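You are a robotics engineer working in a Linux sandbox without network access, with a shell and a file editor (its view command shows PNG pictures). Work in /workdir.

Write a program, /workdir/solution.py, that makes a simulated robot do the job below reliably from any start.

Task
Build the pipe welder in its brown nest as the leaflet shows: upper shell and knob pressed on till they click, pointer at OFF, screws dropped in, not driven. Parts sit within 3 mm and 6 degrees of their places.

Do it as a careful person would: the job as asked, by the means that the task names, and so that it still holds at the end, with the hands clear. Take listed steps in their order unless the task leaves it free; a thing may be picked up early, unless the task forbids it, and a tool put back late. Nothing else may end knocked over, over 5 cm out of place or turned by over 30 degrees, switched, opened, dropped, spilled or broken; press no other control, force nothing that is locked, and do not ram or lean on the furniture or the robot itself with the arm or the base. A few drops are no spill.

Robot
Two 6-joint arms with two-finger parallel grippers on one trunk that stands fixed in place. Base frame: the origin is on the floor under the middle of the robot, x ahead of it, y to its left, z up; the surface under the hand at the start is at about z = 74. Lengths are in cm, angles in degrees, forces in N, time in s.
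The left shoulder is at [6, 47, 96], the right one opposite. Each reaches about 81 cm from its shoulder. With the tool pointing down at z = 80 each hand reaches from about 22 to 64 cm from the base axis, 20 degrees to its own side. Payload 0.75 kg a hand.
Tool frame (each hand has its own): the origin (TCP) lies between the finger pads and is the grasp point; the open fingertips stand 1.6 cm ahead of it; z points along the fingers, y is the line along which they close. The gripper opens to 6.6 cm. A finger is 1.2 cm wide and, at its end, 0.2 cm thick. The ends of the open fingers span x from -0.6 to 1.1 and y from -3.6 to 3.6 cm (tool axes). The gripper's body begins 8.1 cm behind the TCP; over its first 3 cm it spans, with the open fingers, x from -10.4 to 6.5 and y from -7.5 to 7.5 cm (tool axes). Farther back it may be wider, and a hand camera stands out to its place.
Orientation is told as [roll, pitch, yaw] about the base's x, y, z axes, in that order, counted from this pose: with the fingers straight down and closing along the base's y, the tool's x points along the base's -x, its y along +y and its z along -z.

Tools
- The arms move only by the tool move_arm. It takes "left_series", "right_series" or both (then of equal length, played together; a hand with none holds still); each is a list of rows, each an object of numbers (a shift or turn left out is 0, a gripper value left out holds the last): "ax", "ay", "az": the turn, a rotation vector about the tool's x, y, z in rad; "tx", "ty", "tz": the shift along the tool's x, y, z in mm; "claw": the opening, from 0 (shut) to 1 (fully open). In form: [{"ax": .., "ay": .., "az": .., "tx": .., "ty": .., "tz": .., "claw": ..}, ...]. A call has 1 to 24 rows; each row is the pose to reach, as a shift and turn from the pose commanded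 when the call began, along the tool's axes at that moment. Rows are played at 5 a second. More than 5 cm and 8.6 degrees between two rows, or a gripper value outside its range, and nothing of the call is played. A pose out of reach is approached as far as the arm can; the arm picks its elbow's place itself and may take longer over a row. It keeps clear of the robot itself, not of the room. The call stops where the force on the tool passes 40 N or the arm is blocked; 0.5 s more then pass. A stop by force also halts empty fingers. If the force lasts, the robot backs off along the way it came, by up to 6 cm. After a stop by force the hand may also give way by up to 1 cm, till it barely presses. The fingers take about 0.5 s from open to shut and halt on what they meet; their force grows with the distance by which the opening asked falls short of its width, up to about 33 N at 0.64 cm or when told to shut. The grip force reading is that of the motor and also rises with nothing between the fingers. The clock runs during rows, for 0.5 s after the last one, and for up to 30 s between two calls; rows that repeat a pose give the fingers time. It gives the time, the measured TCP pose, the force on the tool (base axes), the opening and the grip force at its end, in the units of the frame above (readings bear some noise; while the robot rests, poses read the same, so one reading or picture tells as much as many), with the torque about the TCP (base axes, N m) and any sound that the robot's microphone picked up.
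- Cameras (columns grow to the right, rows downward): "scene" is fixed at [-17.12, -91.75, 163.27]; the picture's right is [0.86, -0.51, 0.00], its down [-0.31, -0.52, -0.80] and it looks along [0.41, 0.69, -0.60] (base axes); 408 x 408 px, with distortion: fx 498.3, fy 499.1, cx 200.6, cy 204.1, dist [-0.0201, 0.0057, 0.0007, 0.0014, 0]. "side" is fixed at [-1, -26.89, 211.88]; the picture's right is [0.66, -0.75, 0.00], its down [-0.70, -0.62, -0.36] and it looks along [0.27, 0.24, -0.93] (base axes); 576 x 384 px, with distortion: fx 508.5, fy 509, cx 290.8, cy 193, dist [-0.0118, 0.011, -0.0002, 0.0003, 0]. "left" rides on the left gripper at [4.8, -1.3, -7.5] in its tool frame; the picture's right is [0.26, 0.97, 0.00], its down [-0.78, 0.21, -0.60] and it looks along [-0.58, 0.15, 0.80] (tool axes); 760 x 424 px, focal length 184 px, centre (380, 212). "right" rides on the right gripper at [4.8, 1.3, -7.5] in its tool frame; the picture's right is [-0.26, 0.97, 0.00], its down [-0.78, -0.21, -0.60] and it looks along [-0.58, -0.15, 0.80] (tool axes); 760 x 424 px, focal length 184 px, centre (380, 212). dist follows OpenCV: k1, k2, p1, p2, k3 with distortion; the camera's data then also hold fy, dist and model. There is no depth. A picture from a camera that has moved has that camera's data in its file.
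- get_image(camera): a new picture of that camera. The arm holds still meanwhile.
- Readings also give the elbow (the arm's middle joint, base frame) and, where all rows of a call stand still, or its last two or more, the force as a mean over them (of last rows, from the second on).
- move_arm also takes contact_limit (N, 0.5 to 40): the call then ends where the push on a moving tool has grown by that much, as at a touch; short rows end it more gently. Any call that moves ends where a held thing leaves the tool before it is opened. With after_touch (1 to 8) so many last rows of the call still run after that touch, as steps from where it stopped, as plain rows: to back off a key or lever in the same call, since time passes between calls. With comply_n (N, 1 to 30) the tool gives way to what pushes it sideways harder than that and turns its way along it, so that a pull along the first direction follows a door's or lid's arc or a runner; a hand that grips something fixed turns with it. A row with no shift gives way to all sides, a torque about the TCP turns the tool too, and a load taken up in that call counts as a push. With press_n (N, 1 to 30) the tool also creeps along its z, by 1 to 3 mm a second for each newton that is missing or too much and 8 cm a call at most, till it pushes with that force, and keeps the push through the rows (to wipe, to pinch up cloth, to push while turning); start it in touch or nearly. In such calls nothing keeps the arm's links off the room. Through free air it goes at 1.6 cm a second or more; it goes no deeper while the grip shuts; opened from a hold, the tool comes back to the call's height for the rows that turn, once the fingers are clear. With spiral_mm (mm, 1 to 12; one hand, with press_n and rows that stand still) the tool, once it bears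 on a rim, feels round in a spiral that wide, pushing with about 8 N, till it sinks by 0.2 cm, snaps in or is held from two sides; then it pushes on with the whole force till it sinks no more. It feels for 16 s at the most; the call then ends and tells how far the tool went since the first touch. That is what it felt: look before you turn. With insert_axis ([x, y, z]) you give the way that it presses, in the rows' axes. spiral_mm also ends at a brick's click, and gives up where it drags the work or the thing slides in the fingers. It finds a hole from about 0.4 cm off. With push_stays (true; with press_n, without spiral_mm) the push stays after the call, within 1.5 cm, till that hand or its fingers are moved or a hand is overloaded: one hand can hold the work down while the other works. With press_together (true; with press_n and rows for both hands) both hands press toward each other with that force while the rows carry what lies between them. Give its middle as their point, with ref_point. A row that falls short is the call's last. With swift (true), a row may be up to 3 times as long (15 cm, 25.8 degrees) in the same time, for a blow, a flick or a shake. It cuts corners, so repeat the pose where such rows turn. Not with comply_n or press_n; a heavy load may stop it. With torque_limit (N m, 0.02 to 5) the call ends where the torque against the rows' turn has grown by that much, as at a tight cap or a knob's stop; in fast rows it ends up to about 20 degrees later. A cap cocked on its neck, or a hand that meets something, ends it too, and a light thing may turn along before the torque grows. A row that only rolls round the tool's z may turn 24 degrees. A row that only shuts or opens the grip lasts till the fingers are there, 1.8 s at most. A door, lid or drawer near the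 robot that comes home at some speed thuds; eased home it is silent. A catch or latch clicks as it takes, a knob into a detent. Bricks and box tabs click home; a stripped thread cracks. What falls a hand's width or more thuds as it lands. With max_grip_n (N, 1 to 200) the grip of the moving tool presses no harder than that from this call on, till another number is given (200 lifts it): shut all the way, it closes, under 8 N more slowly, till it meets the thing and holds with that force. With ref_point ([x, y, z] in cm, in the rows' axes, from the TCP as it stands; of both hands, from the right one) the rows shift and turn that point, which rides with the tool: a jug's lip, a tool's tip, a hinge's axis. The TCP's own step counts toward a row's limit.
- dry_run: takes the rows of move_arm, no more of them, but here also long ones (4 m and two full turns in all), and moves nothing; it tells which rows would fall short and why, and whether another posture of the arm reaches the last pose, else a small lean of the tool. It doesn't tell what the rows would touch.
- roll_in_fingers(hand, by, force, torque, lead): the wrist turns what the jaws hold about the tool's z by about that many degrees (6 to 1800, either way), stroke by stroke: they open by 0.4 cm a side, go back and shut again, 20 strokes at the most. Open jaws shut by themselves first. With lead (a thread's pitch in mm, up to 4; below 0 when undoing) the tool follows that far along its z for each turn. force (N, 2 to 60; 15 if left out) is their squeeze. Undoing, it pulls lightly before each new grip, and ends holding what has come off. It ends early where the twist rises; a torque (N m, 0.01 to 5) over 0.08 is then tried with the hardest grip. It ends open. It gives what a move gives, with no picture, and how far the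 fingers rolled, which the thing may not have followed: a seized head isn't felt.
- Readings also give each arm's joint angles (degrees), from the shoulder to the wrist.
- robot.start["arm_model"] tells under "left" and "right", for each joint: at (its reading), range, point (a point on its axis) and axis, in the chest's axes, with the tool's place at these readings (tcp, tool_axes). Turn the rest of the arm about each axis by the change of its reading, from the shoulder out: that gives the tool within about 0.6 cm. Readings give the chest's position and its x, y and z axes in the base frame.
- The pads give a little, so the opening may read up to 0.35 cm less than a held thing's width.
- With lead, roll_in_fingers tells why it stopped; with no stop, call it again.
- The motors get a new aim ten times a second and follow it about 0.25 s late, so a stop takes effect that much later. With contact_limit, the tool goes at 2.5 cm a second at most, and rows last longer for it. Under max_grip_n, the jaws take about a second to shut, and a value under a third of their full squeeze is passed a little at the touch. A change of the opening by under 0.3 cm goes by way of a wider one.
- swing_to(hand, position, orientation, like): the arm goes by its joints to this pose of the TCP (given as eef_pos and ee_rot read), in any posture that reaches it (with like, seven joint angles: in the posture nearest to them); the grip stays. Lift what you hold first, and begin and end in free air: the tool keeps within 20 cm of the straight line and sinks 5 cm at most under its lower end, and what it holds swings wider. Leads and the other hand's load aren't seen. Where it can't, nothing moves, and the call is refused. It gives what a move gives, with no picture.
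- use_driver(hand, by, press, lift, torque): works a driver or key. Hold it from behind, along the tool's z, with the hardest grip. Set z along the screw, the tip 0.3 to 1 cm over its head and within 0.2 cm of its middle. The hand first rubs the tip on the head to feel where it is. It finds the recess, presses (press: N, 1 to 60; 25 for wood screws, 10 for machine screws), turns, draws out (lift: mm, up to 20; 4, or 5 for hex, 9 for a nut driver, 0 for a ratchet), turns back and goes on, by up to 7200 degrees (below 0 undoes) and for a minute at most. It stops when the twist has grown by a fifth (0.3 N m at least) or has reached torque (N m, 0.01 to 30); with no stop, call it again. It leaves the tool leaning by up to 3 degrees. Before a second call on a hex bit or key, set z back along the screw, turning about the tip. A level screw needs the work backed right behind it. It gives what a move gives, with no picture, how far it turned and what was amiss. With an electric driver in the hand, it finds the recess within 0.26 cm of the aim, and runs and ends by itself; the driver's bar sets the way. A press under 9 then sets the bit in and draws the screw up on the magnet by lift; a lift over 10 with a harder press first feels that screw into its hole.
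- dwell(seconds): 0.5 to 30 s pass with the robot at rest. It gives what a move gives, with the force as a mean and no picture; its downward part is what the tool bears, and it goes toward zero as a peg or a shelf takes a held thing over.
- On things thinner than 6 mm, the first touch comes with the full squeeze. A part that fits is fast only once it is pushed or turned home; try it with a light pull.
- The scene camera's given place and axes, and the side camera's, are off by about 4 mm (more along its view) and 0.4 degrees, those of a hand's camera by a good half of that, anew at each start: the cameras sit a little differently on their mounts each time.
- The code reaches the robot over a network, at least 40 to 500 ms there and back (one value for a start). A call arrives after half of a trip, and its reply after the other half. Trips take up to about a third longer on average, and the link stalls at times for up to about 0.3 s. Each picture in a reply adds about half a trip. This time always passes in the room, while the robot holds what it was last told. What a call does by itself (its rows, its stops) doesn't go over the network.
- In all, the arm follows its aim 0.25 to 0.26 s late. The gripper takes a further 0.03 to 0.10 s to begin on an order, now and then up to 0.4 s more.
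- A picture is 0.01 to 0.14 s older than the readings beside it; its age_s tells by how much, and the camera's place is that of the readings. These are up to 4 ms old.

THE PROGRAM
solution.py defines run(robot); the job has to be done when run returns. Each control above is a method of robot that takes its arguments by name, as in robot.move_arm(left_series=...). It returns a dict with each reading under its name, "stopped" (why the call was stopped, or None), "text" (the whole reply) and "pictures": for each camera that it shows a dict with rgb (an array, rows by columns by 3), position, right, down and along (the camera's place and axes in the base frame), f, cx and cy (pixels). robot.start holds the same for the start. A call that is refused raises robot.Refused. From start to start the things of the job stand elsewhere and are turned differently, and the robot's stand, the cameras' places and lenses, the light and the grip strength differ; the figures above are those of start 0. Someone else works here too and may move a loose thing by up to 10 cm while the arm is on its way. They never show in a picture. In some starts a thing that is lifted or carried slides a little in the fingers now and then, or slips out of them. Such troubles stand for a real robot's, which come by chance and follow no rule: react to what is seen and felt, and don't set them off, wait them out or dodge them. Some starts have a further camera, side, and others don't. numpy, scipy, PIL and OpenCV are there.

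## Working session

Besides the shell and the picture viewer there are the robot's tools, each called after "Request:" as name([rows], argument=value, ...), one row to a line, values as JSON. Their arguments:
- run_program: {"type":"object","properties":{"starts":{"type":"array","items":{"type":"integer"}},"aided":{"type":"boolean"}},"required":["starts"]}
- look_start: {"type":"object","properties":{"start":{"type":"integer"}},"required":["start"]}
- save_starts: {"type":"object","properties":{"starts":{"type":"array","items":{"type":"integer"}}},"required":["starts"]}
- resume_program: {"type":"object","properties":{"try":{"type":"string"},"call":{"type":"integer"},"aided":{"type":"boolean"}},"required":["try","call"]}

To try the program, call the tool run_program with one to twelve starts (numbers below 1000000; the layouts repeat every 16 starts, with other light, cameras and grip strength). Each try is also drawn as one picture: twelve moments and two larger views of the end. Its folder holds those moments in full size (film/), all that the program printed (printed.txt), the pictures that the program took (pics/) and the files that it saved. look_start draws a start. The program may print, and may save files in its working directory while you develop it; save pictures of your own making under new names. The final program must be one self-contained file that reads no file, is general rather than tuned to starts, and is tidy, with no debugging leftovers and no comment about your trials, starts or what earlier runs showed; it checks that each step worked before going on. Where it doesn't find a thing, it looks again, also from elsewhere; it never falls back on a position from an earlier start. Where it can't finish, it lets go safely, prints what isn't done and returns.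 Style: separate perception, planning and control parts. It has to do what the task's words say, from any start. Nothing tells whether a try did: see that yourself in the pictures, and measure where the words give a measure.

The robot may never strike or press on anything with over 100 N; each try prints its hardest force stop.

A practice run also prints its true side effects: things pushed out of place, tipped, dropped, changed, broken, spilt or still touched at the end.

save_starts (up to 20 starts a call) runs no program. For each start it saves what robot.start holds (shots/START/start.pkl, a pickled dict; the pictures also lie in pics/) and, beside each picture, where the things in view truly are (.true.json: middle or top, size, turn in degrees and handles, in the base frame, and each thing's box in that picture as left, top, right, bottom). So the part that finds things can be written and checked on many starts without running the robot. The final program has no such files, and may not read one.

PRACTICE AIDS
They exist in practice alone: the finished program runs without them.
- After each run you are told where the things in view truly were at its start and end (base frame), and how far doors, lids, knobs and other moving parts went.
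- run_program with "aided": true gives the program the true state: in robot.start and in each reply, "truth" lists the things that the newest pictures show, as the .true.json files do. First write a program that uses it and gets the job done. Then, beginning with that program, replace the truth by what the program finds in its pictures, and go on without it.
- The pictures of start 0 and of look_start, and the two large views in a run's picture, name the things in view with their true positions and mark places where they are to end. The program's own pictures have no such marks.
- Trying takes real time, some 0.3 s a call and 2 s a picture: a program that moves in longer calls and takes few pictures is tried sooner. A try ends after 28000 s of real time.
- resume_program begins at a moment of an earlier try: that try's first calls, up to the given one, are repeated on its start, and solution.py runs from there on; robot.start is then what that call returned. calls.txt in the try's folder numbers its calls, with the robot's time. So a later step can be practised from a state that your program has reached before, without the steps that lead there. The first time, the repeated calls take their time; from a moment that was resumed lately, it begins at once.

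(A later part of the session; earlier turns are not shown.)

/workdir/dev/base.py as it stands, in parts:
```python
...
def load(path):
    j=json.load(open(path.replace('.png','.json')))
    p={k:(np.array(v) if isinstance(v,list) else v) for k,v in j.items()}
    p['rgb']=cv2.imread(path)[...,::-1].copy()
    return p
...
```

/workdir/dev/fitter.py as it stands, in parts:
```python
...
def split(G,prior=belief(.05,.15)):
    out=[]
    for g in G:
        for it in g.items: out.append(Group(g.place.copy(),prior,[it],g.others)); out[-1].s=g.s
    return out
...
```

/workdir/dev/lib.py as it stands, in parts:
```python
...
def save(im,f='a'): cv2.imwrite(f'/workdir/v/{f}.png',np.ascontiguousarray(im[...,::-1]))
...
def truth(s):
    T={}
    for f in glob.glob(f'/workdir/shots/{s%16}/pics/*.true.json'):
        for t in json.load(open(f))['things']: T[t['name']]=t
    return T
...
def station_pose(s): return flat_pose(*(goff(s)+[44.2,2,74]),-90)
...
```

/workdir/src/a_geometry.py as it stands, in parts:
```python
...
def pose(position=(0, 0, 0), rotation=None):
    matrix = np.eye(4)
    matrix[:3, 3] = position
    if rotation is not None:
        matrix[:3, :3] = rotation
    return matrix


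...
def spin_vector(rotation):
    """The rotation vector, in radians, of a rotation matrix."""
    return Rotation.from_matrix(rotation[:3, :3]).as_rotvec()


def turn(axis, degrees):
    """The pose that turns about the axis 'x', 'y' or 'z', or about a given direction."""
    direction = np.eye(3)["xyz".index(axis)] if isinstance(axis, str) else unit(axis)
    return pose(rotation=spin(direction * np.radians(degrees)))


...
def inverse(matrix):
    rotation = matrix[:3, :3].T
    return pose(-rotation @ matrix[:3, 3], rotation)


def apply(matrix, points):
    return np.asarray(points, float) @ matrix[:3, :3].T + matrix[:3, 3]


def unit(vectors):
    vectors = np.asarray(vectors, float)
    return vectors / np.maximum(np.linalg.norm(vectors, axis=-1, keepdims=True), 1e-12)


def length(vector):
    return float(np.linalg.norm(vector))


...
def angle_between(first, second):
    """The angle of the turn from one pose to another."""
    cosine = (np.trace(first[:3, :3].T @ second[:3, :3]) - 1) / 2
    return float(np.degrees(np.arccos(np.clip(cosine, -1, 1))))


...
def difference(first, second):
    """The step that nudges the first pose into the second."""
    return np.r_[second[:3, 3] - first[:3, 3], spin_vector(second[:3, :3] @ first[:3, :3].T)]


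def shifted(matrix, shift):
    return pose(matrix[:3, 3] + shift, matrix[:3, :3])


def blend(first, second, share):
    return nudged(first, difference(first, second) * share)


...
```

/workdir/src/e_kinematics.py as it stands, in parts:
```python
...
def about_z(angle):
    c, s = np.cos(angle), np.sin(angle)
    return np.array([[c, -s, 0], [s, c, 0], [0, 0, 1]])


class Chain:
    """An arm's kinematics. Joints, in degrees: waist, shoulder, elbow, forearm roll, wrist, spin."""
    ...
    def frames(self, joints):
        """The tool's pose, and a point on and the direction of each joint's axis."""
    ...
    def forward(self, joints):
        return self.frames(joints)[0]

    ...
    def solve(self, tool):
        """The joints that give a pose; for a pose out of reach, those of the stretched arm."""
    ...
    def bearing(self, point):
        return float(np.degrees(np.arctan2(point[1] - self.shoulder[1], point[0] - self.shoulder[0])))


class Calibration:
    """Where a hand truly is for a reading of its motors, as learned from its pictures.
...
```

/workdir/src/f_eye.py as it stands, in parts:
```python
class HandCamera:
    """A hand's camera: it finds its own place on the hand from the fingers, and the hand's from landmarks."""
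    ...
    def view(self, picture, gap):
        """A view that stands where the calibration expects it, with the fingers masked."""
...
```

Request:
run_program(starts=[0,1,3])

```text
start 0: the program ran to its end; ended at 210 s after 161 calls; force stops 0; side effects: none; picture: runs/013_start0/film.png
truly, at the start (base frame, cm): lower shell middle [32.2, 34.4, 74.9], turned -92.0 degrees; heater unit middle [55.9, 24.5, 75.8], turned 88.0 degrees; green indicator middle [47.7, -21.6, 76.2], turned -90.0 degrees; red indicator middle [47.7, -26.2, 76.2], turned -90.0 degrees; lamp keeper middle [28.6, -10.1, 74.6], turned -45.0 degrees; shaft bush middle [42.8, -27.2, 74.6], turned -102.0 degrees; dial thermostat middle [55.0, -13.7, 76.1], turned -174.0 degrees; terminal block middle [63.6, -31.3, 75.0], turned 81.0 degrees; blue capacitor middle [35.0, -38.5, 75.0], turned -126.0 degrees; rocker switch middle [41.3, -18.4, 74.8], turned -116.0 degrees; mains inlet middle [60.5, -11.7, 74.8], turned 171.0 degrees; mica shield middle [58.4, -33.0, 76.0], turned -90.0 degrees; upper shell middle [34.9, -28.7, 74.9], turned -90.0 degrees; pointer knob middle [52.2, -37.9, 75.4], turned 94.0 degrees; leaflet middle [74.7, 7.3, 87.3], turned -87.0 degrees
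truly, at the end (base frame, cm): lower shell middle [32.2, 34.4, 74.9], turned -92.0 degrees; heater unit middle [55.9, 24.5, 75.8], turned 88.0 degrees; green indicator middle [47.7, -21.6, 76.2], turned -90.0 degrees; red indicator middle [47.7, -26.2, 76.2], turned -90.0 degrees; lamp keeper middle [28.6, -10.1, 74.6], turned -45.0 degrees; shaft bush middle [42.8, -27.2, 74.6], turned -102.0 degrees; dial thermostat middle [55.0, -13.7, 76.1], turned -174.0 degrees; terminal block middle [63.6, -31.3, 75.0], turned 81.0 degrees; blue capacitor middle [35.0, -38.5, 75.0], turned -126.0 degrees; rocker switch middle [41.3, -18.4, 74.8], turned -116.0 degrees; mains inlet middle [60.5, -11.7, 74.8], turned 171.0 degrees; mica shield middle [58.4, -33.0, 76.0], turned -90.0 degrees; upper shell middle [34.9, -28.7, 74.9], turned -90.0 degrees; pointer knob middle [52.2, -37.9, 75.4], turned 94.0 degrees; leaflet middle [74.7, 7.3, 87.3], turned -87.0 degrees; black test plug middle [52.1, -50.0, 74.6], turned -90.0 degrees

start 1: the program ran to its end; ended at 214 s after 155 calls; force stops 0; side effects: none; picture: runs/013_start1/film.png
truly, at the start (base frame, cm): lower shell middle [31.7, 28.6, 74.9], turned -90.0 degrees; heater unit middle [48.3, 17.2, 75.8], turned -42.0 degrees; green indicator middle [42.7, -26.6, 76.2], turned -90.0 degrees; red indicator middle [42.7, -31.2, 76.2], turned -90.0 degrees; lamp keeper middle [31.9, -37.4, 74.6], turned -10.0 degrees; shaft bush middle [48.3, -24.5, 75.2], turned 22.0 degrees; dial thermostat middle [58.2, -8.1, 76.1], turned 19.0 degrees; terminal block middle [24.6, -11.0, 75.0], turned -118.0 degrees; blue capacitor middle [58.0, -38.3, 74.4], turned -12.0 degrees; rocker switch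 middle [64.6, -31.5, 74.8], turned -14.0 degrees; mains inlet middle [49.8, -28.5, 75.4], turned 2.0 degrees; mica shield middle [53.4, -38.0, 76.0], turned -90.0 degrees; upper shell middle [28.5, -25.6, 74.9], turned 85.0 degrees; pointer knob middle [45.1, -35.5, 75.4], turned -10.0 degrees; black test plug middle [47.1, -55.0, 74.6], turned -90.0 degrees; leaflet middle [72.6, -1.2, 87.3], turned -89.0 degrees
truly, at the end (base frame, cm): lower shell middle [31.7, 28.6, 74.9], turned -90.0 degrees; heater unit middle [48.3, 17.2, 75.8], turned -42.0 degrees; green indicator middle [42.7, -26.6, 76.2], turned -90.0 degrees; red indicator middle [42.7, -31.2, 76.2], turned -90.0 degrees; lamp keeper middle [31.9, -37.4, 74.6], turned -10.0 degrees; shaft bush middle [48.3, -24.5, 75.2], turned 22.0 degrees; dial thermostat middle [58.2, -8.1, 76.1], turned 19.0 degrees; terminal block middle [24.6, -11.0, 75.0], turned -118.0 degrees; blue capacitor middle [58.0, -38.3, 74.4], turned -12.0 degrees; rocker switch middle [64.6, -31.5, 74.8], turned -14.0 degrees; mains inlet middle [49.8, -28.5, 75.4], turned 2.0 degrees; mica shield middle [53.4, -38.0, 76.0], turned -90.0 degrees; shell screw middle [52.7, -6.5, 75.7], turned -90.0 degrees; upper shell middle [28.5, -25.6, 74.9], turned 85.0 degrees; pointer knob middle [45.1, -35.5, 75.4], turned -10.0 degrees; leaflet middle [72.6, -1.2, 87.3], turned -89.0 degrees

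start 3: the program ran to its end; ended at 232 s after 155 calls; force stops 0; side effects: none; picture: runs/013_start3/film.png
truly, at the start (base frame, cm): lower shell middle [30.7, 33.2, 74.9], turned -100.0 degrees; heater unit middle [48.5, 28.9, 76.0], turned 105.0 degrees; green indicator middle [42.7, -16.6, 76.2], turned -90.0 degrees; red indicator middle [42.7, -21.2, 76.2], turned -90.0 degrees; lamp keeper middle [23.2, -2.0, 74.6], turned -72.0 degrees; shaft bush middle [47.6, 6.2, 74.6], turned -27.0 degrees; dial thermostat middle [47.8, -22.5, 76.7], turned 51.0 degrees; terminal block middle [57.5, -6.9, 75.0], turned -38.0 degrees; blue capacitor middle [35.6, -29.9, 75.0], turned 140.0 degrees; rocker switch middle [65.0, -21.0, 74.8], turned -8.0 degrees; mains inlet middle [53.1, -10.1, 74.8], turned 12.0 degrees; mica shield middle [53.4, -28.0, 76.0], turned -90.0 degrees; upper shell middle [29.2, -17.6, 74.9], turned -100.0 degrees; pointer knob middle [44.6, -27.6, 75.4], turned -97.0 degrees; leaflet middle [72.1, 8.5, 87.3], turned -86.0 degrees
truly, at the end (base frame, cm): lower shell middle [30.7, 33.2, 74.9], turned -100.0 degrees; heater unit middle [48.5, 28.9, 76.0], turned 105.0 degrees; green indicator middle [42.7, -16.6, 76.2], turned -90.0 degrees; red indicator middle [42.7, -21.2, 76.2], turned -90.0 degrees; lamp keeper middle [23.2, -2.0, 74.6], turned -72.0 degrees; shaft bush middle [47.6, 6.2, 74.6], turned -27.0 degrees; dial thermostat middle [47.8, -22.5, 76.7], turned 51.0 degrees; terminal block middle [57.5, -6.9, 75.0], turned -38.0 degrees; blue capacitor middle [35.6, -29.9, 75.0], turned 140.0 degrees; rocker switch middle [65.0, -21.0, 74.8], turned -8.0 degrees; mains inlet middle [53.1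, -10.1, 74.8], turned 12.0 degrees; mica shield middle [53.4, -28.0, 76.0], turned -90.0 degrees; upper shell middle [29.2, -17.6, 74.9], turned -100.0 degrees; pointer knob middle [44.6, -27.6, 75.4], turned -97.0 degrees; leaflet middle [72.1, 8.5, 87.3], turned -86.0 degrees; black test plug middle [47.1, -45.0, 74.6], turned -90.0 degrees
```

```bash
cd /workdir/dev; python - <<'E'
from lib import *
L=pickle.load(open('/workdir/runs/013_start0/log.pkl','rb'))
for tag in dict.fromkeys(x[0] for x in L):
    if tag=='w': continue
    X=[x for x in L if x[0]==tag]; j=int(tag[1]); q=np.array([x[2] for x in X]); u=np.array([x[1] for x in X])
    print(tag,'e0 %.2f'%(q[0,j]-u[0,j]),(q[:,j]-q[0,j]).round(2),'others',np.abs(q-q[0]).max(0).round(2))
for s in(1,3):
  L=pickle.load(open(f'/workdir/runs/013_start{s}/log.pkl','rb')); rad=unit([38,37,0]); B=np.array([rad,np.cross(UP,rad),UP])
  for tag in dict.fromkeys(x[0] for x in L):
    if tag=='w': continue
    X=[x for x in L if x[0]==tag]; e=np.array([B@(x[4][:3,3]-x[3][:3,3]) for x in X])*10; print(s,tag,'mean mm',e.mean(0).round(1),'sd',e.std(0).round(2),'e_q',np.mean([x[2]-x[1] for x in X],0).round(2),np.std([x[2]-x[1] for x in X],0).round(2))
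    if s==1 and tag in('tan','down','downin','rnd','rnd2'): print((e-e.mean(0)).T.round(1))
E
```

```text
j0 w0 e0 -0.14 [ 0.   -0.01  0.01  0.01  0.01  0.11  0.11  0.18  0.27  0.28  0.4   0.41  0.56  0.57  0.68] others [0.68 0.24 0.53 0.14 0.44 0.35]
j1 w0 e0 0.04 [0.   0.28 0.26 0.34 0.42 0.4  0.4  0.6  0.61 0.64 0.85 0.88 0.9  0.95 0.97] others [0.08 0.97 0.24 0.07 0.38 0.13]
j2 w0 e0 0.12 [0.   0.07 0.03 0.09 0.16 0.12 0.32 0.22 0.26 0.19 0.19 0.22 0.26 0.3  0.23] others [0.03 0.09 0.32 0.08 0.33 0.12]
j4 w0 e0 0.69 [ 0.   -0.12 -0.1   0.01  0.03 -0.32 -0.29 -0.31 -0.31 -0.31 -0.53 -0.54 -0.51 -0.49 -0.49] others [0.03 0.19 0.34 0.07 0.54 0.12]
j3 w0 e0 -0.38 [0.   0.07 0.14 0.43 0.43 0.43 0.43 0.43 0.43 0.43 0.66 0.66 0.66 0.66 0.66] others [0.05 0.07 0.12 0.66 0.29 0.06]
j0 w1 e0 -0.16 [0.   0.1  0.21 0.21 0.32 0.32 0.47 0.47 0.48 0.51 0.56 0.59 0.74 0.76 0.74] others [0.76 0.1  0.11 0.15 0.27 0.47]
j1 w1 e0 0.80 [0.   0.   0.1  0.06 0.09 0.36 0.4  0.42 0.45 0.45 0.61 0.72 0.7  0.75 0.78] others [0.16 0.78 0.57 0.14 0.32 0.47]
j2 w1 e0 -0.80 [ 0.    0.   -0.02  0.08  0.41  0.47  0.37  0.32  0.38  0.34  0.3   0.65  0.56  0.64  0.9 ] others [0.04 0.08 0.9  0.14 0.46 0.28]
j4 w1 e0 1.13 [ 0.   -0.79 -0.45 -0.51 -1.1  -0.86 -0.8  -0.92 -0.95 -0.95 -0.9  -0.94 -0.93 -0.88 -0.84] others [0.04 0.09 0.32 0.13 1.1  0.47]
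j3 w1 e0 -0.16 [0.   0.23 0.15 0.3  0.36 0.37 0.37 0.51 0.44 0.51 0.51 0.52 0.67 0.8  0.74] others [0.09 0.05 0.24 0.8  0.4  0.3 ]
1 tan mean mm [-3.2 -1.6 -8.8] sd [0.12 0.36 0.55] e_q [-0.24  0.73  0.41  0.19  0.06 -0.43] [0.04 0.05 0.05 0.03 0.07 0.05]
[[-0.2 -0.2 -0.1 -0.1 -0.2 -0.1  0.2  0.2  0.1  0.1  0.1  0.1  0.1  0.1 -0.   0.1 -0.  -0.   0.  -0.  -0. ]
 [ 0.5  0.3  0.  -0.3 -0.2 -0.4  0.4  0.1  0.8  0.5  0.3  0.  -0.2 -0.5 -0.2 -0.4 -0.6  0.2 -0.  -0.3  0. ]
 [ 0.8  0.8  0.7  0.6  0.5  0.5  0.6  0.5  0.3  0.2 -0.  -0.1 -0.2 -0.4 -0.3 -0.4 -0.5 -0.6 -0.7 -0.8 -0.9]]
1 down mean mm [-2.4  0.5 -6.6] sd [0.14 0.16 0.24] e_q [-0.01  0.62  0.18  0.19  0.18 -0.1 ] [0.02 0.07 0.1  0.03 0.08 0.04]
[[ 0.1  0.3  0.1  0.1  0.1  0.1 -0.  -0.  -0.1 -0.1 -0.1  0.1 -0.1  0.1  0.   0.1  0.  -0.1 -0.1 -0.2 -0.4]
 [ 0.3  0.3  0.3  0.1  0.1 -0.   0.1  0.1 -0.1 -0.1 -0.  -0.1 -0.1 -0.  -0.  -0.1 -0.1 -0.2 -0.2 -0.2 -0.2]
 [-0.5 -0.4 -0.4 -0.4 -0.3 -0.2  0.1  0.1 -0.1 -0.1  0.   0.1  0.1  0.1  0.1  0.1  0.2  0.2  0.2  0.2  0.3]]
1 downin mean mm [ -4.1   0.3 -13.2] sd [0.62 0.09 0.62] e_q [-0.04  1.19  0.45  0.19  0.   -0.1 ] [0.01 0.07 0.22 0.   0.13 0.01]
[[ 1.   1.   1.3  0.1  0.3  0.3  0.3  0.2  0.3  0.8 -0.8 -0.8 -0.7 -0.5 -0.4 -0.1  0.  -0.4 -0.4 -0.7 -0.8]
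 [ 0.1  0.2  0.1  0.1  0.1  0.1  0.   0.   0.  -0.1 -0.   0.1  0.1 -0.  -0.  -0.  -0.  -0.1 -0.2 -0.2 -0.2]
 [ 0.7  1.   1.2 -0.5 -0.4 -0.2  0.1  0.3  0.5  0.6 -1.2 -0.9 -0.5 -0.2  0.1  0.3  0.6 -0.2 -0.5 -0.5 -0.3]]
1 out mean mm [-5.7 -0.2 -8.3] sd [0.38 0.11 0.33] e_q [-0.06 -0.    1.64  0.11 -0.6  -0.18] [0.01 0.1  0.18 0.03 0.11 0.03]
1 rep4 mean mm [ -4.6  -1.3 -17. ] sd [0.46 0.65 0.79] e_q [-0.17  1.63  0.39  0.06  0.06 -0.3 ] [0.08 0.09 0.21 0.03 0.13 0.08]
1 rep8 mean mm [ -5.2  -1.3 -17.5] sd [0.55 0.31 0.97] e_q [-0.16  1.58  0.59  0.05 -0.02 -0.21] [0.04 0.06 0.23 0.03 0.15 0.04]
1 rep16 mean mm [ -5.1  -1.3 -17.1] sd [0.49 0.37 1.02] e_q [-0.15  1.53  0.61  0.04 -0.06 -0.24] [0.04 0.08 0.18 0.   0.12 0.08]
1 rnd mean mm [ -4.6  -1.6 -15.3] sd [0.87 0.31 3.69] e_q [-0.18  1.36  0.55  0.04 -0.03 -0.28] [0.03 0.38 0.14 0.01 0.08 0.06]
[[-0.9  1.4 -1.4 -1.   1.4  0.8 -0.3  0.7  0.1  0.  -0.2 -0.5]
 [-0.2  0.  -0.1  0.8  0.  -0.3  0.1  0.4 -0.3 -0.1 -0.2 -0.1]
 [-0.9  5.8 -4.4 -5.3  5.4  4.4 -2.4  2.5  1.  -0.2 -1.6 -4.3]]
1 rnd2 mean mm [ -4.8  -1.5 -15.3] sd [0.86 0.29 3.6 ] e_q [-0.18  1.33  0.61  0.03 -0.06 -0.28] [0.04 0.37 0.12 0.02 0.08 0.07]
[[-0.8  1.3 -1.3 -0.9  1.4  0.9 -0.3  0.6  0.1  0.1 -0.2 -0.8]
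 [-0.2  0.  -0.1  0.7 -0.  -0.4  0.1  0.4 -0.3 -0.1 -0.2 -0.1]
 [-0.9  5.6 -4.2 -5.1  5.3  4.3 -2.3  2.4  1.  -0.2 -1.6 -4.3]]
3 tan mean mm [-3.  -1.9 -8.3] sd [0.42 0.36 0.75] e_q [-0.14  0.75  0.28 -0.17  0.16 -0.1 ] [0.04 0.06 0.13 0.03 0.08 0.04]
3 down mean mm [-2.3  0.  -6.4] sd [0.28 0.1  0.4 ] e_q [ 0.05  0.73 -0.06 -0.13  0.43  0.18] [0.02 0.03 0.07 0.04 0.08 0.03]
3 downin mean mm [ -3.7  -0.2 -11. ] sd [0.88 0.12 1.11] e_q [ 0.02  1.04  0.28 -0.13  0.23  0.14] [0.02 0.06 0.3  0.04 0.16 0.03]
3 out mean mm [-4.9 -0.3 -7.8] sd [0.23 0.12 0.36] e_q [-0.    0.16  1.25 -0.09 -0.35  0.11] [0.01 0.06 0.11 0.   0.08 0.01]
3 rep4 mean mm [ -5.5  -1.9 -16.7] sd [0.37 0.42 0.67] e_q [-0.17  1.54  0.51 -0.11  0.19 -0.16] [0.04 0.04 0.16 0.   0.16 0.04]
3 rep8 mean mm [ -5.5  -2.1 -15.6] sd [0.46 0.26 0.79] e_q [-0.19  1.33  0.67 -0.12  0.06 -0.18] [0.04 0.03 0.14 0.03 0.08 0.04]
3 rep16 mean mm [ -4.7  -1.8 -14.7] sd [0.56 0.25 1.  ] e_q [-0.15  1.35  0.45 -0.1   0.14 -0.14] [0.03 0.06 0.18 0.   0.1  0.03]
3 rnd mean mm [ -5.   -1.8 -14.4] sd [0.7  0.27 3.56] e_q [-0.16  1.24  0.6  -0.11  0.08 -0.14] [0.03 0.4  0.21 0.02 0.14 0.03]
3 rnd2 mean mm [ -5.1  -1.7 -14.4] sd [0.68 0.26 3.44] e_q [-0.15  1.22  0.64 -0.12  0.05 -0.13] [0.03 0.38 0.21 0.02 0.15 0.04]
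```

```bash
cd /workdir
cat > src/g_arm.py <<'E'


FULL_GAP = 6.6
TIP = np.array([TIP_X, 0.0, TIP_Z])


class Arm:
    """Moves a hand to true poses, allowing for the sag and the friction of its joints."""

    def __init__(self, robot, side):
        self.robot, self.side = robot, side
        self.chain = Chain(robot.start["arm_model"][side], robot.start["chest position"])
        self.calibration = Calibration(self.chain)
        self._take(robot.start)
        self.camera = HandCamera(robot.start["pictures"][side], self.read_pose, self.calibration)
        self.heading = np.zeros(6)
        self.trim = np.zeros(3)
        self.aim = self._command(self.joints, self.heading)

    def _take(self, reply):
        angles = Rotation.from_euler("xyz", reply[self.side + "_ee_rot"], degrees=True)
        self.read_pose = pose(reply[self.side + "_eef_pos"], angles.as_matrix()) @ DOWN
        self.joints = self.chain.solve(self.read_pose)
        self.gap = reply[self.side + "_finger_gap"]
        self.force = np.array(reply[self.side + "_contact_force"])
        self.reply = reply

    @property
    def tool(self):
        return self.calibration.tool(self.joints)

    def _slack(self, joints):
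        """How far each joint sags from its command, and how far friction holds it to either side of that."""
        tool, points, _ = self.chain.frames(joints)
        outward = about_z(np.radians(joints[0]))[:, 0]
        elbow, wrist, hand = (np.array([points[2], points[3], tool[:3, 3]]) - points[0]) @ outward / 50
        sag = np.array([0, 0.38 * elbow + 0.66 * wrist + 0.33 * hand, 1.0 * (wrist - elbow) + 0.2 * (hand - elbow),
                        0, 0.6 * (hand - wrist) - 0.12, 0])
        return sag, np.array([0.17, 0.3, 0.25, 0.15, 0.28, 0.2]) + 0.45 * np.abs(sag)

    def _command(self, joints, heading):
        """The pose to command so that joints moving with a heading (-1 to 1 each) come to these angles."""
        sag, friction = self._slack(joints)
        return shifted(self.chain.forward(joints - sag + heading * friction), self.trim)

    def _send(self, aims, gap=None, **options):
        """Plays commanded poses. Tells whether the call ran to its end."""
        steps, last = [], self.aim
        for aim in aims:
            count = int(max(length(aim[:3, 3] - last[:3, 3]) / 4.8, angle_between(last, aim) / 8.3)) + 1
            steps += [blend(last, aim, (k + 1) / count) for k in range(count)]
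            last = aim
        for first in range(0, len(steps), 24):
            rows = []
            for aim in steps[first:first + 24]:
                step = inverse(self.aim) @ aim
                rows.append(dict(zip(("tx", "ty", "tz", "ax", "ay", "az"),
                                     np.r_[10 * step[:3, 3], spin_vector(step)].tolist())))
                if gap is not None:
                    rows[-1]["claw"] = float(np.clip(gap / FULL_GAP, 0, 1))
            self._take(self.robot.move_arm(**{self.side + "_series": rows}, **options))
            self.aim = aim
            if self.reply["stopped"]:
                self.forget_aim()
                return False
        return True

    def forget_aim(self):
        """Assumes a command close to where the arm is, after a call that has changed it by itself."""
        self.heading, self.trim = np.zeros(6), np.zeros(3)
        self.aim = self._command(self.joints, self.heading)

    def _follow(self, path, gap=None, **options):
        """Leads the joints through a list of angles."""
        aims, last = [], self.joints
        for joints in path:
            self.heading = np.clip(self.heading + (joints - last) / 0.15, -1, 1)
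            aims.append(self._command(joints, self.heading))
            last = joints
        return self._send(aims, gap, **options)

    def _line(self, start, end, step):
        """The joints along a straight line of the tool; it slows down toward its end."""
        count = int(max(length(end[:3, 3] - start[:3, 3]) / step, angle_between(start, end) / 6)) + 1
        shares = np.r_[np.arange(1, count), count - 0.35, count] / count
        return [self.calibration.joints(blend(start, end, share)) for share in shares]

    def glide(self, *tools, step=2.0, gap=None, **options):
        """Moves in straight lines through tool poses, by about step cm in a row."""
        path, last = [], self.tool
        for tool in tools:
            path += self._line(last, tool, step)
            last = tool
        return self._follow(path, gap, **options)

    def travel(self, tool, gap=None):
        """Moves by the joints to a tool pose, through free air."""
        start, end = self.joints, self.calibration.joints(tool)
        self.trim = np.zeros(3)
        samples = [self.chain.forward(start + (end - start) * share) for share in np.linspace(0, 1, 9)]
        rows = sum(max(length(b[:3, 3] - a[:3, 3]) / 4.0, angle_between(a, b) / 7.5)
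                   for a, b in zip(samples, samples[1:]))
        count = int(rows) + 1
        shares = np.r_[0.4, np.arange(1, count), count - 0.35, count] / count
        arrived = self._follow([start + (end - start) * share for share in shares], gap)
        if arrived:
            sag, friction = self._slack(self.joints)
            lag = np.clip(self.joints - self.chain.solve(self.aim), sag - friction - 0.3, sag + friction + 0.3)
            self.aim = self.chain.forward(self.joints - lag)
        return arrived

    def push(self, *shifts, gap=None, **options):
        """Shifts the command as it stands by each of some vectors in turn, one in a row."""
        return self._send([shifted(self.aim, shift) for shift in shifts], gap, **options)

    def axes_at(self, tool):
        """Outward from the shoulder, sideways and up, as rows."""
        return about_z(np.radians(self.chain.bearing(tool[:3, 3]))).T

    def home_in(self, tool, point=TIP, across=0.08, along=0.12, tries=4):
        """Brings a point of the tool to its place in a pose, always arriving from the same side.

        Returns what is left of the way.
        """
        outward, sideways, _ = self.axes_at(tool)
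        side = sideways * (-1 if self.side == "right" else 1)
        for attempt in range(tries):
            run_up = shifted(tool, 0.9 * UP - 0.35 * outward + 0.35 * side)
            path = self._line(self.tool, run_up, 1.5)[:-1]
            path[-1] = self.calibration.joints(run_up)
            path += [self.calibration.joints(shifted(tool, lift * UP + short * (side - outward)))
                     for lift, short in ((0.8, 0.1), (0.65, 0), (0.35, 0), (0.12, 0), (0, 0))]
            self._follow(path)
            miss = apply(tool, point) - apply(self.tool, point)
            self.misses.append(miss)
            if length(miss[:2]) < across and abs(miss[2]) < along:
                break
            self.trim = self.trim + np.clip(miss, -1, 1) * (1.0 if attempt == 0 else 0.75)
        return miss

    def set_gap(self, gap, **options):
        return self._send([self.aim], gap, **options)

    def look(self):
        """A view from the hand's camera."""
        picture = self.robot.get_image(camera=self.side)["pictures"][self.side]
        return picture, self.camera.view(picture, self.gap)
E
cat > solution.py <<'E'
import sys; sys.path.insert(0,'/workdir/dev')
from lib import *
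def run(robot):
    s=int(os.getcwd().split('start')[-1]); a=Arm(robot,'right'); rng=np.random.default_rng(s); f=open('log.txt','w')
    for k in range(7):
        r=rng.uniform(42,59); az=rng.uniform(35,60); lean=[0,0,20][k%3]
        T=pose([6+r*np.cos(np.radians(az)),-47+r*np.sin(np.radians(az)),82])@turn('z',az)@turn('y',-lean)@turn('z',rng.uniform(-100,100))@DOWN
        a.travel(shifted(T,3*UP)); d=difference(a.tool,shifted(T,3*UP)); B=a.axes_at(T); a.misses=[]
        a.home_in(T,across=0,tries=5); d2=difference(a.tool,T); p=apply(a.tool,TIP); a.push(*[-UP*z for z in(.15,.3,.45,.6,.6)])
        print('r%.0f lean%d'%(r,lean),'travel',(B@d[:3]*10).round(1),np.degrees(B@d[3:]).round(1),'rot',np.degrees(B@d2[3:]).round(1),'desc',(B@(apply(a.tool,TIP)-p)*10).round(1),'\n  ',*[(B@m*10).round(1) for m in a.misses],file=f,flush=True)
    # stiffness
    T=pose(apply(station_pose(s),[-14.5,-3,4.2]))@DOWN if s%2 else pose(apply(station_pose(s),[14.5,-4,4.2]))@DOWN
    T=pose(apply(station_pose(s),[14,-4,4.2]))@DOWN
    a.travel(shifted(T,4*UP),0); a.home_in(T)
    for k in range(22):
        ok=a.push(-UP*.1,-UP*.2,-UP*.2); print(k,(a.read_pose[:3,3]-a.aim[:3,3]).round(2),a.read_pose[:3,3],a.force,a.reply['stopped'],file=f,flush=True)
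        if not ok: break
    print(a.reply['text'],file=f); a.glide(shifted(T,4*UP))
E
```

```text
(no output)
```

Request:
run_program(starts=[1,8])

```text
start 1: the program ran to its end; ended at 127 s after 70 calls; force stops 1, the hardest at 40 N; side effects: none; picture: runs/014_start1/film.png
truly, at the start (base frame, cm): lower shell middle [31.7, 28.6, 74.9], turned -90.0 degrees; heater unit middle [48.3, 17.2, 75.8], turned -42.0 degrees; green indicator middle [42.7, -26.6, 76.2], turned -90.0 degrees; red indicator middle [42.7, -31.2, 76.2], turned -90.0 degrees; lamp keeper middle [31.9, -37.4, 74.6], turned -10.0 degrees; shaft bush middle [48.3, -24.5, 75.2], turned 22.0 degrees; dial thermostat middle [58.2, -8.1, 76.1], turned 19.0 degrees; terminal block middle [24.6, -11.0, 75.0], turned -118.0 degrees; blue capacitor middle [58.0, -38.3, 74.4], turned -12.0 degrees; rocker switch middle [64.6, -31.5, 74.8], turned -14.0 degrees; mains inlet middle [49.8, -28.5, 75.4], turned 2.0 degrees; mica shield middle [53.4, -38.0, 76.0], turned -90.0 degrees; upper shell middle [28.5, -25.6, 74.9], turned 85.0 degrees; pointer knob middle [45.1, -35.5, 75.4], turned -10.0 degrees; black test plug middle [47.1, -55.0, 74.6], turned -90.0 degrees; leaflet middle [72.6, -1.2, 87.3], turned -89.0 degrees
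truly, at the end (base frame, cm): lower shell middle [31.7, 28.6, 74.9], turned -90.0 degrees; heater unit middle [48.3, 17.2, 75.8], turned -42.0 degrees; green indicator middle [42.7, -26.6, 76.2], turned -90.0 degrees; red indicator middle [42.7, -31.2, 76.2], turned -90.0 degrees; lamp keeper middle [31.9, -37.4, 74.6], turned -10.0 degrees; shaft bush middle [48.3, -24.5, 75.2], turned 22.0 degrees; dial thermostat middle [58.2, -8.1, 76.1], turned 19.0 degrees; terminal block middle [24.6, -11.0, 75.0], turned -118.0 degrees; blue capacitor middle [58.0, -38.3, 74.4], turned -12.0 degrees; rocker switch middle [64.6, -31.5, 74.8], turned -14.0 degrees; mains inlet middle [49.8, -28.5, 75.4], turned 2.0 degrees; mica shield middle [53.4, -38.0, 76.0], turned -90.0 degrees; shell screw middle [52.7, 4.0, 75.7], turned -90.0 degrees; shell screw middle [52.7, 0.5, 75.7], turned -90.0 degrees; upper shell middle [28.5, -25.6, 74.9], turned 85.0 degrees; pointer knob middle [45.1, -35.5, 75.4], turned -10.0 degrees

start 8: the program ran to its end; ended at 116 s after 66 calls; force stops 1, the hardest at 50 N; side effects: none; picture: runs/014_start8/film.png
truly, at the start (base frame, cm): lower shell middle [30.8, 32.6, 74.9], turned 174.0 degrees; heater unit middle [36.4, 15.2, 75.9], turned 8.0 degrees; green indicator middle [42.7, -36.6, 76.2], turned -90.0 degrees; red indicator middle [42.7, -41.2, 76.2], turned -90.0 degrees; lamp keeper middle [25.5, -29.7, 74.6], turned -149.0 degrees; shaft bush middle [63.3, -46.6, 74.6], turned -110.0 degrees; dial thermostat middle [38.3, -51.1, 76.4], turned 112.0 degrees; terminal block middle [61.8, -31.3, 75.0], turned 74.0 degrees; blue capacitor middle [52.2, -26.8, 75.0], turned 19.0 degrees; rocker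 switch middle [57.4, -36.9, 75.1], turned -45.0 degrees; mains inlet middle [25.4, -20.0, 74.8], turned 70.0 degrees; mica shield middle [53.4, -48.0, 76.0], turned -90.0 degrees; upper shell middle [29.2, -43.3, 74.9], turned -89.0 degrees; pointer knob middle [47.4, -52.7, 75.4], turned -164.0 degrees; leaflet middle [69.6, -5.0, 87.3], turned -80.0 degrees; black test plug middle [47.1, -65.0, 74.6], turned -90.0 degrees
truly, at the end (base frame, cm): lower shell middle [30.8, 32.6, 74.9], turned 174.0 degrees; heater unit middle [36.4, 15.2, 75.9], turned 8.0 degrees; green indicator middle [42.7, -36.6, 76.2], turned -90.0 degrees; red indicator middle [42.7, -41.2, 76.2], turned -90.0 degrees; lamp keeper middle [25.5, -29.7, 74.6], turned -149.0 degrees; shaft bush middle [63.3, -46.6, 74.6], turned -110.0 degrees; dial thermostat middle [38.3, -51.1, 76.4], turned 112.0 degrees; terminal block middle [61.8, -31.3, 75.0], turned 74.0 degrees; blue capacitor middle [52.2, -26.8, 75.0], turned 19.0 degrees; rocker switch middle [57.4, -36.9, 75.1], turned -45.0 degrees; mains inlet middle [25.4, -20.0, 74.8], turned 70.0 degrees; mica shield middle [53.4, -48.0, 76.0], turned -90.0 degrees; shell screw middle [52.7, -6.0, 75.7], turned -90.0 degrees; shell screw middle [52.7, -9.5, 75.7], turned -90.0 degrees; shell screw middle [52.7, -13.0, 75.7], turned -90.0 degrees; shell screw middle [52.7, -16.5, 75.7], turned -90.0 degrees
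```

```bash
cd /workdir; cat runs/014_start*/log.txt
```

```text
r51 lean0 travel [ 0.4 -1.2  1.1] [-0.2  0.  -0.2] rot [-0.1 -0.1 -0. ] desc [ 0.2 -0.1 -6.2] 
   [ 0.9 -1.7  2.5] [-0.8  1.1 -0.2] [-0.2 -1.3 -0.5] [0.3 1.7 0.4] [ 0.2 -0.2  0.5]
r58 lean0 travel [1.1 1.9 2.6] [-0.1 -0.3  0.2] rot [ 0.  -0.2 -0. ] desc [-0.4  0.1 -4.9] 
   [ 1.5 -0.7  4.4] [-0.7 -0.7 -1.1] [1.1 0.2 1.2] [-1.   0.7 -0.6] [-0.2  0.7  0.3]
r56 lean20 travel [0.3 0.3 2.9] [-0.  -0.2 -0.2] rot [-0.   0.2 -0. ] desc [-0.2  0.4 -5.6] 
   [-0.9 -0.7  1.6] [-0.2 -0.1 -0.4] [ 0.3 -0.5 -0.1] [-0.   0.6  0.2] [-0.4  0.3  0.2]
r42 lean0 travel [-0.5 -0.4  1.3] [-0.  -0.  -0.1] rot [-0.   0.2 -0.1] desc [-0.1  0.  -5.7] 
   [-0.  -0.8  2.2] [-0.5 -0.1  0.2] [0.5 1.3 0.1] [-0.8 -0.4  0.1] [ 0.4 -0.4 -0.8]
r48 lean0 travel [1.7 0.1 1.2] [-0.1 -0.  -0.2] rot [-0.   0.3 -0.1] desc [-0.9  0.1 -6.3] 
   [-1.7 -1.   1.5] [-0.4 -0.5 -0.4] [1.9 1.1 0.8] [ 0.2 -1.2 -0.9] [-1.8  0.3 -0.9]
r50 lean20 travel [-1.3  0.8  2.1] [-0.1  0.1  0.2] rot [-0.2  0.6 -0. ] desc [ 0.2  0.2 -5.6] 
   [-2.4 -0.5 -0.2] [ 0.9  0.8 -0.2] [ 1.  -0.8  1.7] [-2.  -0.6 -1.3] [-0.1 -0.5 -0.1]
r45 lean0 travel [-2.2  0.   1.2] [-0.2  0.1 -0.2] rot [-0.1  0.3  0.1] desc [-1.2 -0.1 -5.4] 
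   [-1.7 -0.5 -0.4] [ 0.1 -1.   0. ] [-1.1  0.9 -0.8] [ 0.4 -0.4  0.7] [-0.5 -0.4  0.6]
0 [-0.34 -0.29 -0.4 ] [ 35.1  -17.05  77.97] [-1.5 -2.6  2. ] None
1 [-0.33 -0.28 -0.4 ] [ 35.11 -17.04  77.77] [-1.9 -1.2  2.5] None
2 [-0.32 -0.27 -0.38] [ 35.12 -17.03  77.59] [-2.4 -2.3  1.5] None
3 [-0.28 -0.25 -0.43] [ 35.16 -17.01  77.34] [-1.7 -2.2  1.4] None
4 [-0.25 -0.21 -0.33] [ 35.19 -16.97  77.24] [-1.  -0.4  2.2] None
5 [-0.26 -0.21 -0.3 ] [ 35.18 -16.97  77.07] [-1.5 -1.2  2.4] None
6 [-0.27 -0.19 -0.36] [ 35.17 -16.95  76.81] [-0.4 -1.1  2.9] None
7 [-0.24 -0.19 -0.25] [ 35.2  -16.95  76.72] [-4.8 -5.6  9.8] None
8 [-0.24 -0.19 -0.06] [ 35.2  -16.95  76.71] [-3.2 -4.2 13.1] None
9 [-0.23 -0.19  0.14] [ 35.21 -16.95  76.71] [-5.1 -5.7 17.3] None
10 [-0.23 -0.19  0.33] [ 35.21 -16.95  76.7 ] [-6.2 -7.1 21.6] None
11 [-0.22 -0.19  0.53] [ 35.22 -16.95  76.7 ] [-8.6 -9.  27.4] None
12 [-0.22 -0.19  0.72] [ 35.22 -16.95  76.69] [ -9.4 -10.7  31.2] None
13 [-0.21 -0.19  0.92] [ 35.23 -16.95  76.69] [-11.6 -12.4  34.9] None
14 [-0.45 -0.46 -0.91] [ 35.2  -17.07  76.74] [-0.4 -0.7  0.7] stopped in row 1 (right hand): the force on the tool passed its limit at 40 N (the readings are from after the stop); the commanded pose is now the measured one
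clock: 125.0
left_eef_pos: [34.14, 8.85, 99.87]
left_ee_rot: [0.9, 0.6, -0.2]
left_contact_force: [-0.5, 0.4, -0.1]
left_moment: [0.02, -0.01, 0.01]
left_finger_gap: 6.59
left_grip_force: 0.1
left_joint angles: [53.6, 24.4, 0.0, 67.5, 0.0, 89.2, 53.3]
left_elbow: [16.6, 32.7, 120.9]
right_eef_pos: [35.2, -17.07, 76.74]
right_ee_rot: [0.1, -0.3, 0.0]
right_contact_force: [-0.4, -0.7, 0.7]
right_moment: [-0.17, 0.12, -0.03]
right_finger_gap: 0.0
right_grip_force: 0.0
right_joint angles: [45.8, 31.9, 0.0, 104.2, -0.2, 43.7, 45.8]
right_elbow: [20.61, -31.99, 118.3]
right joints allow a turn about the tool's z of: [130.0, -220.0]
chest position: [-0.01, 0.01, 95.99]
chest axes: [[1.0, 0.0, 0.0], [0.0, 1.0, 0.0], [0.0, 0.0, 1.0]]
stops so far: 1, the hardest at 40 N
stopped in row 1 (right hand): the force on the tool passed its limit at 40 N (the readings are from after the stop); the commanded pose is now the measured one
r48 lean0 travel [ 1.  -0.8  2.2] [-0.3 -0.3  0. ] rot [-0.2  0.   0. ] desc [ 0.1 -0.  -5.9] 
   [ 0.7 -1.5  2.3] [-0.2  0.4 -1.4] [-0.6  0.1  0.8] [-1.4 -0.6 -0.5] [ 1.2 -0.   0.3]
r55 lean0 travel [19.  -6.5 13.2] [-0.2 -0.8  3.2] rot [-0.2 -0.6  3.1] desc [ 0.7  0.1 -3. ] 
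   [ 18.2  -6.3 -16.9] [ 17.8  -6.2 -17. ] [ 17.6  -6.2 -17.1] [ 17.5  -6.2 -17.2] [ 17.5  -6.2 -17.1]
r49 lean20 travel [ 63.7  -4.1 -58.1] [-0.   0.3  2.6] rot [-0.1  0.2  0.4] desc [-0.   0.1 -6.4] 
   [ 6.  -1.8 -6.8] [-0.7  0.6  0. ] [-0.3  0.2  0.6] [ 1.  -0.3  0.7] [0.8 0.3 0.2]
r50 lean0 travel [ 8.5 -0.7 -6.9] [-0.   0.4  0.4] rot [-0.   0.5  0.3] desc [-0.8  0.  -5.5] 
   [-0.3 -0.   1.4] [-0.4 -0.7 -0.8] [-0.6 -0.2  0.7] [ 0.1  0.1 -0.8] [-0.2  0.2  0.1]
r45 lean0 travel [-0.2  0.1  1.4] [-0.   0.4  0.4] rot [0.1 0.4 0.1] desc [-1.  -0.1 -6.3] 
   [-0.8 -1.4  1.2] [-0.9  0.6  0.7] [ 0.6 -0.1 -0.5] [ 0.2  0.3 -0.9] [-0.4 -0.1  0.2]
r49 lean20 travel [ 0.4 -0.1  1.7] [-0.2 -0.  -0.1] rot [-0.1  0.5  0.1] desc [-0.5  0.  -5.9] 
   [-0.1 -0.9  1.3] [-1.9  0.7 -1.9] [ 0.1 -0.8  0.3] [-0.9  1.1 -1. ] [-0.6 -0.7  0.3]
r52 lean0 travel [-0.8 -0.2 -0.9] [0.1 0.1 0.3] rot [-0.   0.4  0. ] desc [-0.8  0.2 -5.5] 
   [ 0.  -0.7  1.9] [-0.6 -0.8 -2. ] [-0.9  0.2  0.1] [1.2 1.  0.5] [-1.3 -0.3  0.3]
0 [-0.18 -0.2  -0.32] [ 35.19 -27.03  77.93] [-0.2 -0.1  2. ] None
1 [-0.21 -0.2  -0.34] [ 35.16 -27.03  77.71] [-0.3 -1.3  2.2] None
2 [-0.23 -0.23 -0.31] [ 35.14 -27.06  77.54] [-1.6 -0.6  1.9] None
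3 [-0.23 -0.19 -0.37] [ 35.14 -27.02  77.28] [-0.8 -0.2  2.7] None
4 [-0.16 -0.14 -0.3 ] [ 35.21 -26.97  77.15] [0.8 0.2 2.3] None
5 [-0.18 -0.14 -0.3 ] [ 35.19 -26.97  76.95] [1.  0.  3.1] None
6 [-0.2  -0.16 -0.37] [ 35.17 -26.99  76.68] [-0.6 -0.5  2.2] None
7 [-0.21 -0.16 -0.22] [ 35.16 -26.99  76.63] [-1.7 -2.2  8.4] None
8 [-0.2  -0.16 -0.03] [ 35.17 -26.99  76.62] [-2.7 -3.3 15.4] None
9 [-0.2  -0.16  0.16] [ 35.17 -26.99  76.61] [-4.6 -4.6 22.2] None
10 [-0.19 -0.17  0.35] [ 35.18 -27.    76.6 ] [-7.7 -6.1 27.6] None
11 [-0.19 -0.17  0.54] [ 35.18 -27.    76.59] [-9.5 -6.4 34.2] None
12 [-0.46 -0.31 -0.64] [ 35.06 -27.19  76.67] [-3.3 -1.3  1.4] stopped in row 3 (right hand): the force on the tool passed its limit at 50 N (the readings are from after the stop); the commanded pose is now the measured one
clock: 114.3
left_eef_pos: [34.21, 8.51, 97.44]
left_ee_rot: [0.7, 0.6, -0.2]
left_contact_force: [-1.2, 1.0, -0.1]
left_moment: [0.02, -0.03, 0.01]
left_finger_gap: 6.6
left_grip_force: 0.0
left_joint angles: [53.8, 25.3, 0.0, 70.7, 0.0, 84.9, 53.5]
left_elbow: [16.8, 32.29, 120.6]
right_eef_pos: [35.06, -27.19, 76.67]
right_ee_rot: [0.1, -0.1, 0.1]
right_contact_force: [-3.3, -1.3, 1.4]
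right_moment: [-0.12, 0.07, 0.04]
right_finger_gap: 0.0
right_grip_force: 0.0
right_joint angles: [34.2, 24.0, 0.0, 120.4, 0.1, 35.6, 34.1]
right_elbow: [20.59, -37.1, 121.01]
right joints allow a turn about the tool's z of: [140.0, -210.0]
chest position: [-0.0, 0.0, 96.0]
chest axes: [[1.0, 0.0001, 0.0001], [-0.0001, 1.0, 0.0], [-0.0001, 0.0, 1.0]]
stops so far: 1, the hardest at 50 N
stopped in row 3 (right hand): the force on the tool passed its limit at 50 N (the readings are from after the stop); the commanded pose is now the measured one
```

```bash
cd /workdir
python - <<'E'
s=open('/workdir/src/g_arm.py').read()
s=s.replace('''        """Assumes a command close to where the arm is, after a call that has changed it by itself."""
        self.heading, self.trim = np.zeros(6), np.zeros(3)
        self.aim = self._command(self.joints, self.heading)''','''        """After a stop, the robot takes the measured pose as its command."""
        self.heading, self.trim = np.zeros(6), np.zeros(3)
        self.aim = self.read_pose''')
s=s.replace("            self.misses.append(miss)\n","")
open('/workdir/src/g_arm.py','w').write(s)
E
cd dev; python - <<'E'
from lib import *
for s in range(16):
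    T=truth(s); S=inverse(station_pose(s)); l=T['leaflet']
    print(s,apply(S,l['centre']).round(1),l['yaw'],l['size'],[ (k[:8],apply(S,t['centre']).round(1).tolist()) for k,t in T.items() if k.split()[-1] in('indicator','shield')][:3] if s<1 else '',[k for k in T if k not in SHAPES and k not in('leaflet','shell screw')])
ims=[cv2.imread(f'/workdir/shots/{s}/pics/'+[f for f in sorted(os.listdir(f'/workdir/shots/{s}/pics')) if f.endswith('scene.png')][0])[...,::-1] for s in (1,4,8,12)]
save(np.hstack([cv2.resize(i[60:330,60:340],None,fx=1.8,fy=1.8,interpolation=cv2.INTER_CUBIC) for i in ims]))
E
```

```text
0 [-5.3 30.5 13.3] -87.0 [42.0, 19.3, 26.5] [('green in', [23.6, 3.5, 2.2]), ('red indi', [28.2, 3.5, 2.2]), ('mica shi', [35.0, 14.2, 2.0])] []
1 [-1.8 33.4 13.3] -89.0 [42.0, 19.3, 26.5]  ['black test plug']Traceback (most recent call last):
  File "<stdin>", line 3, in <module>
KeyError: 'leaflet'
```

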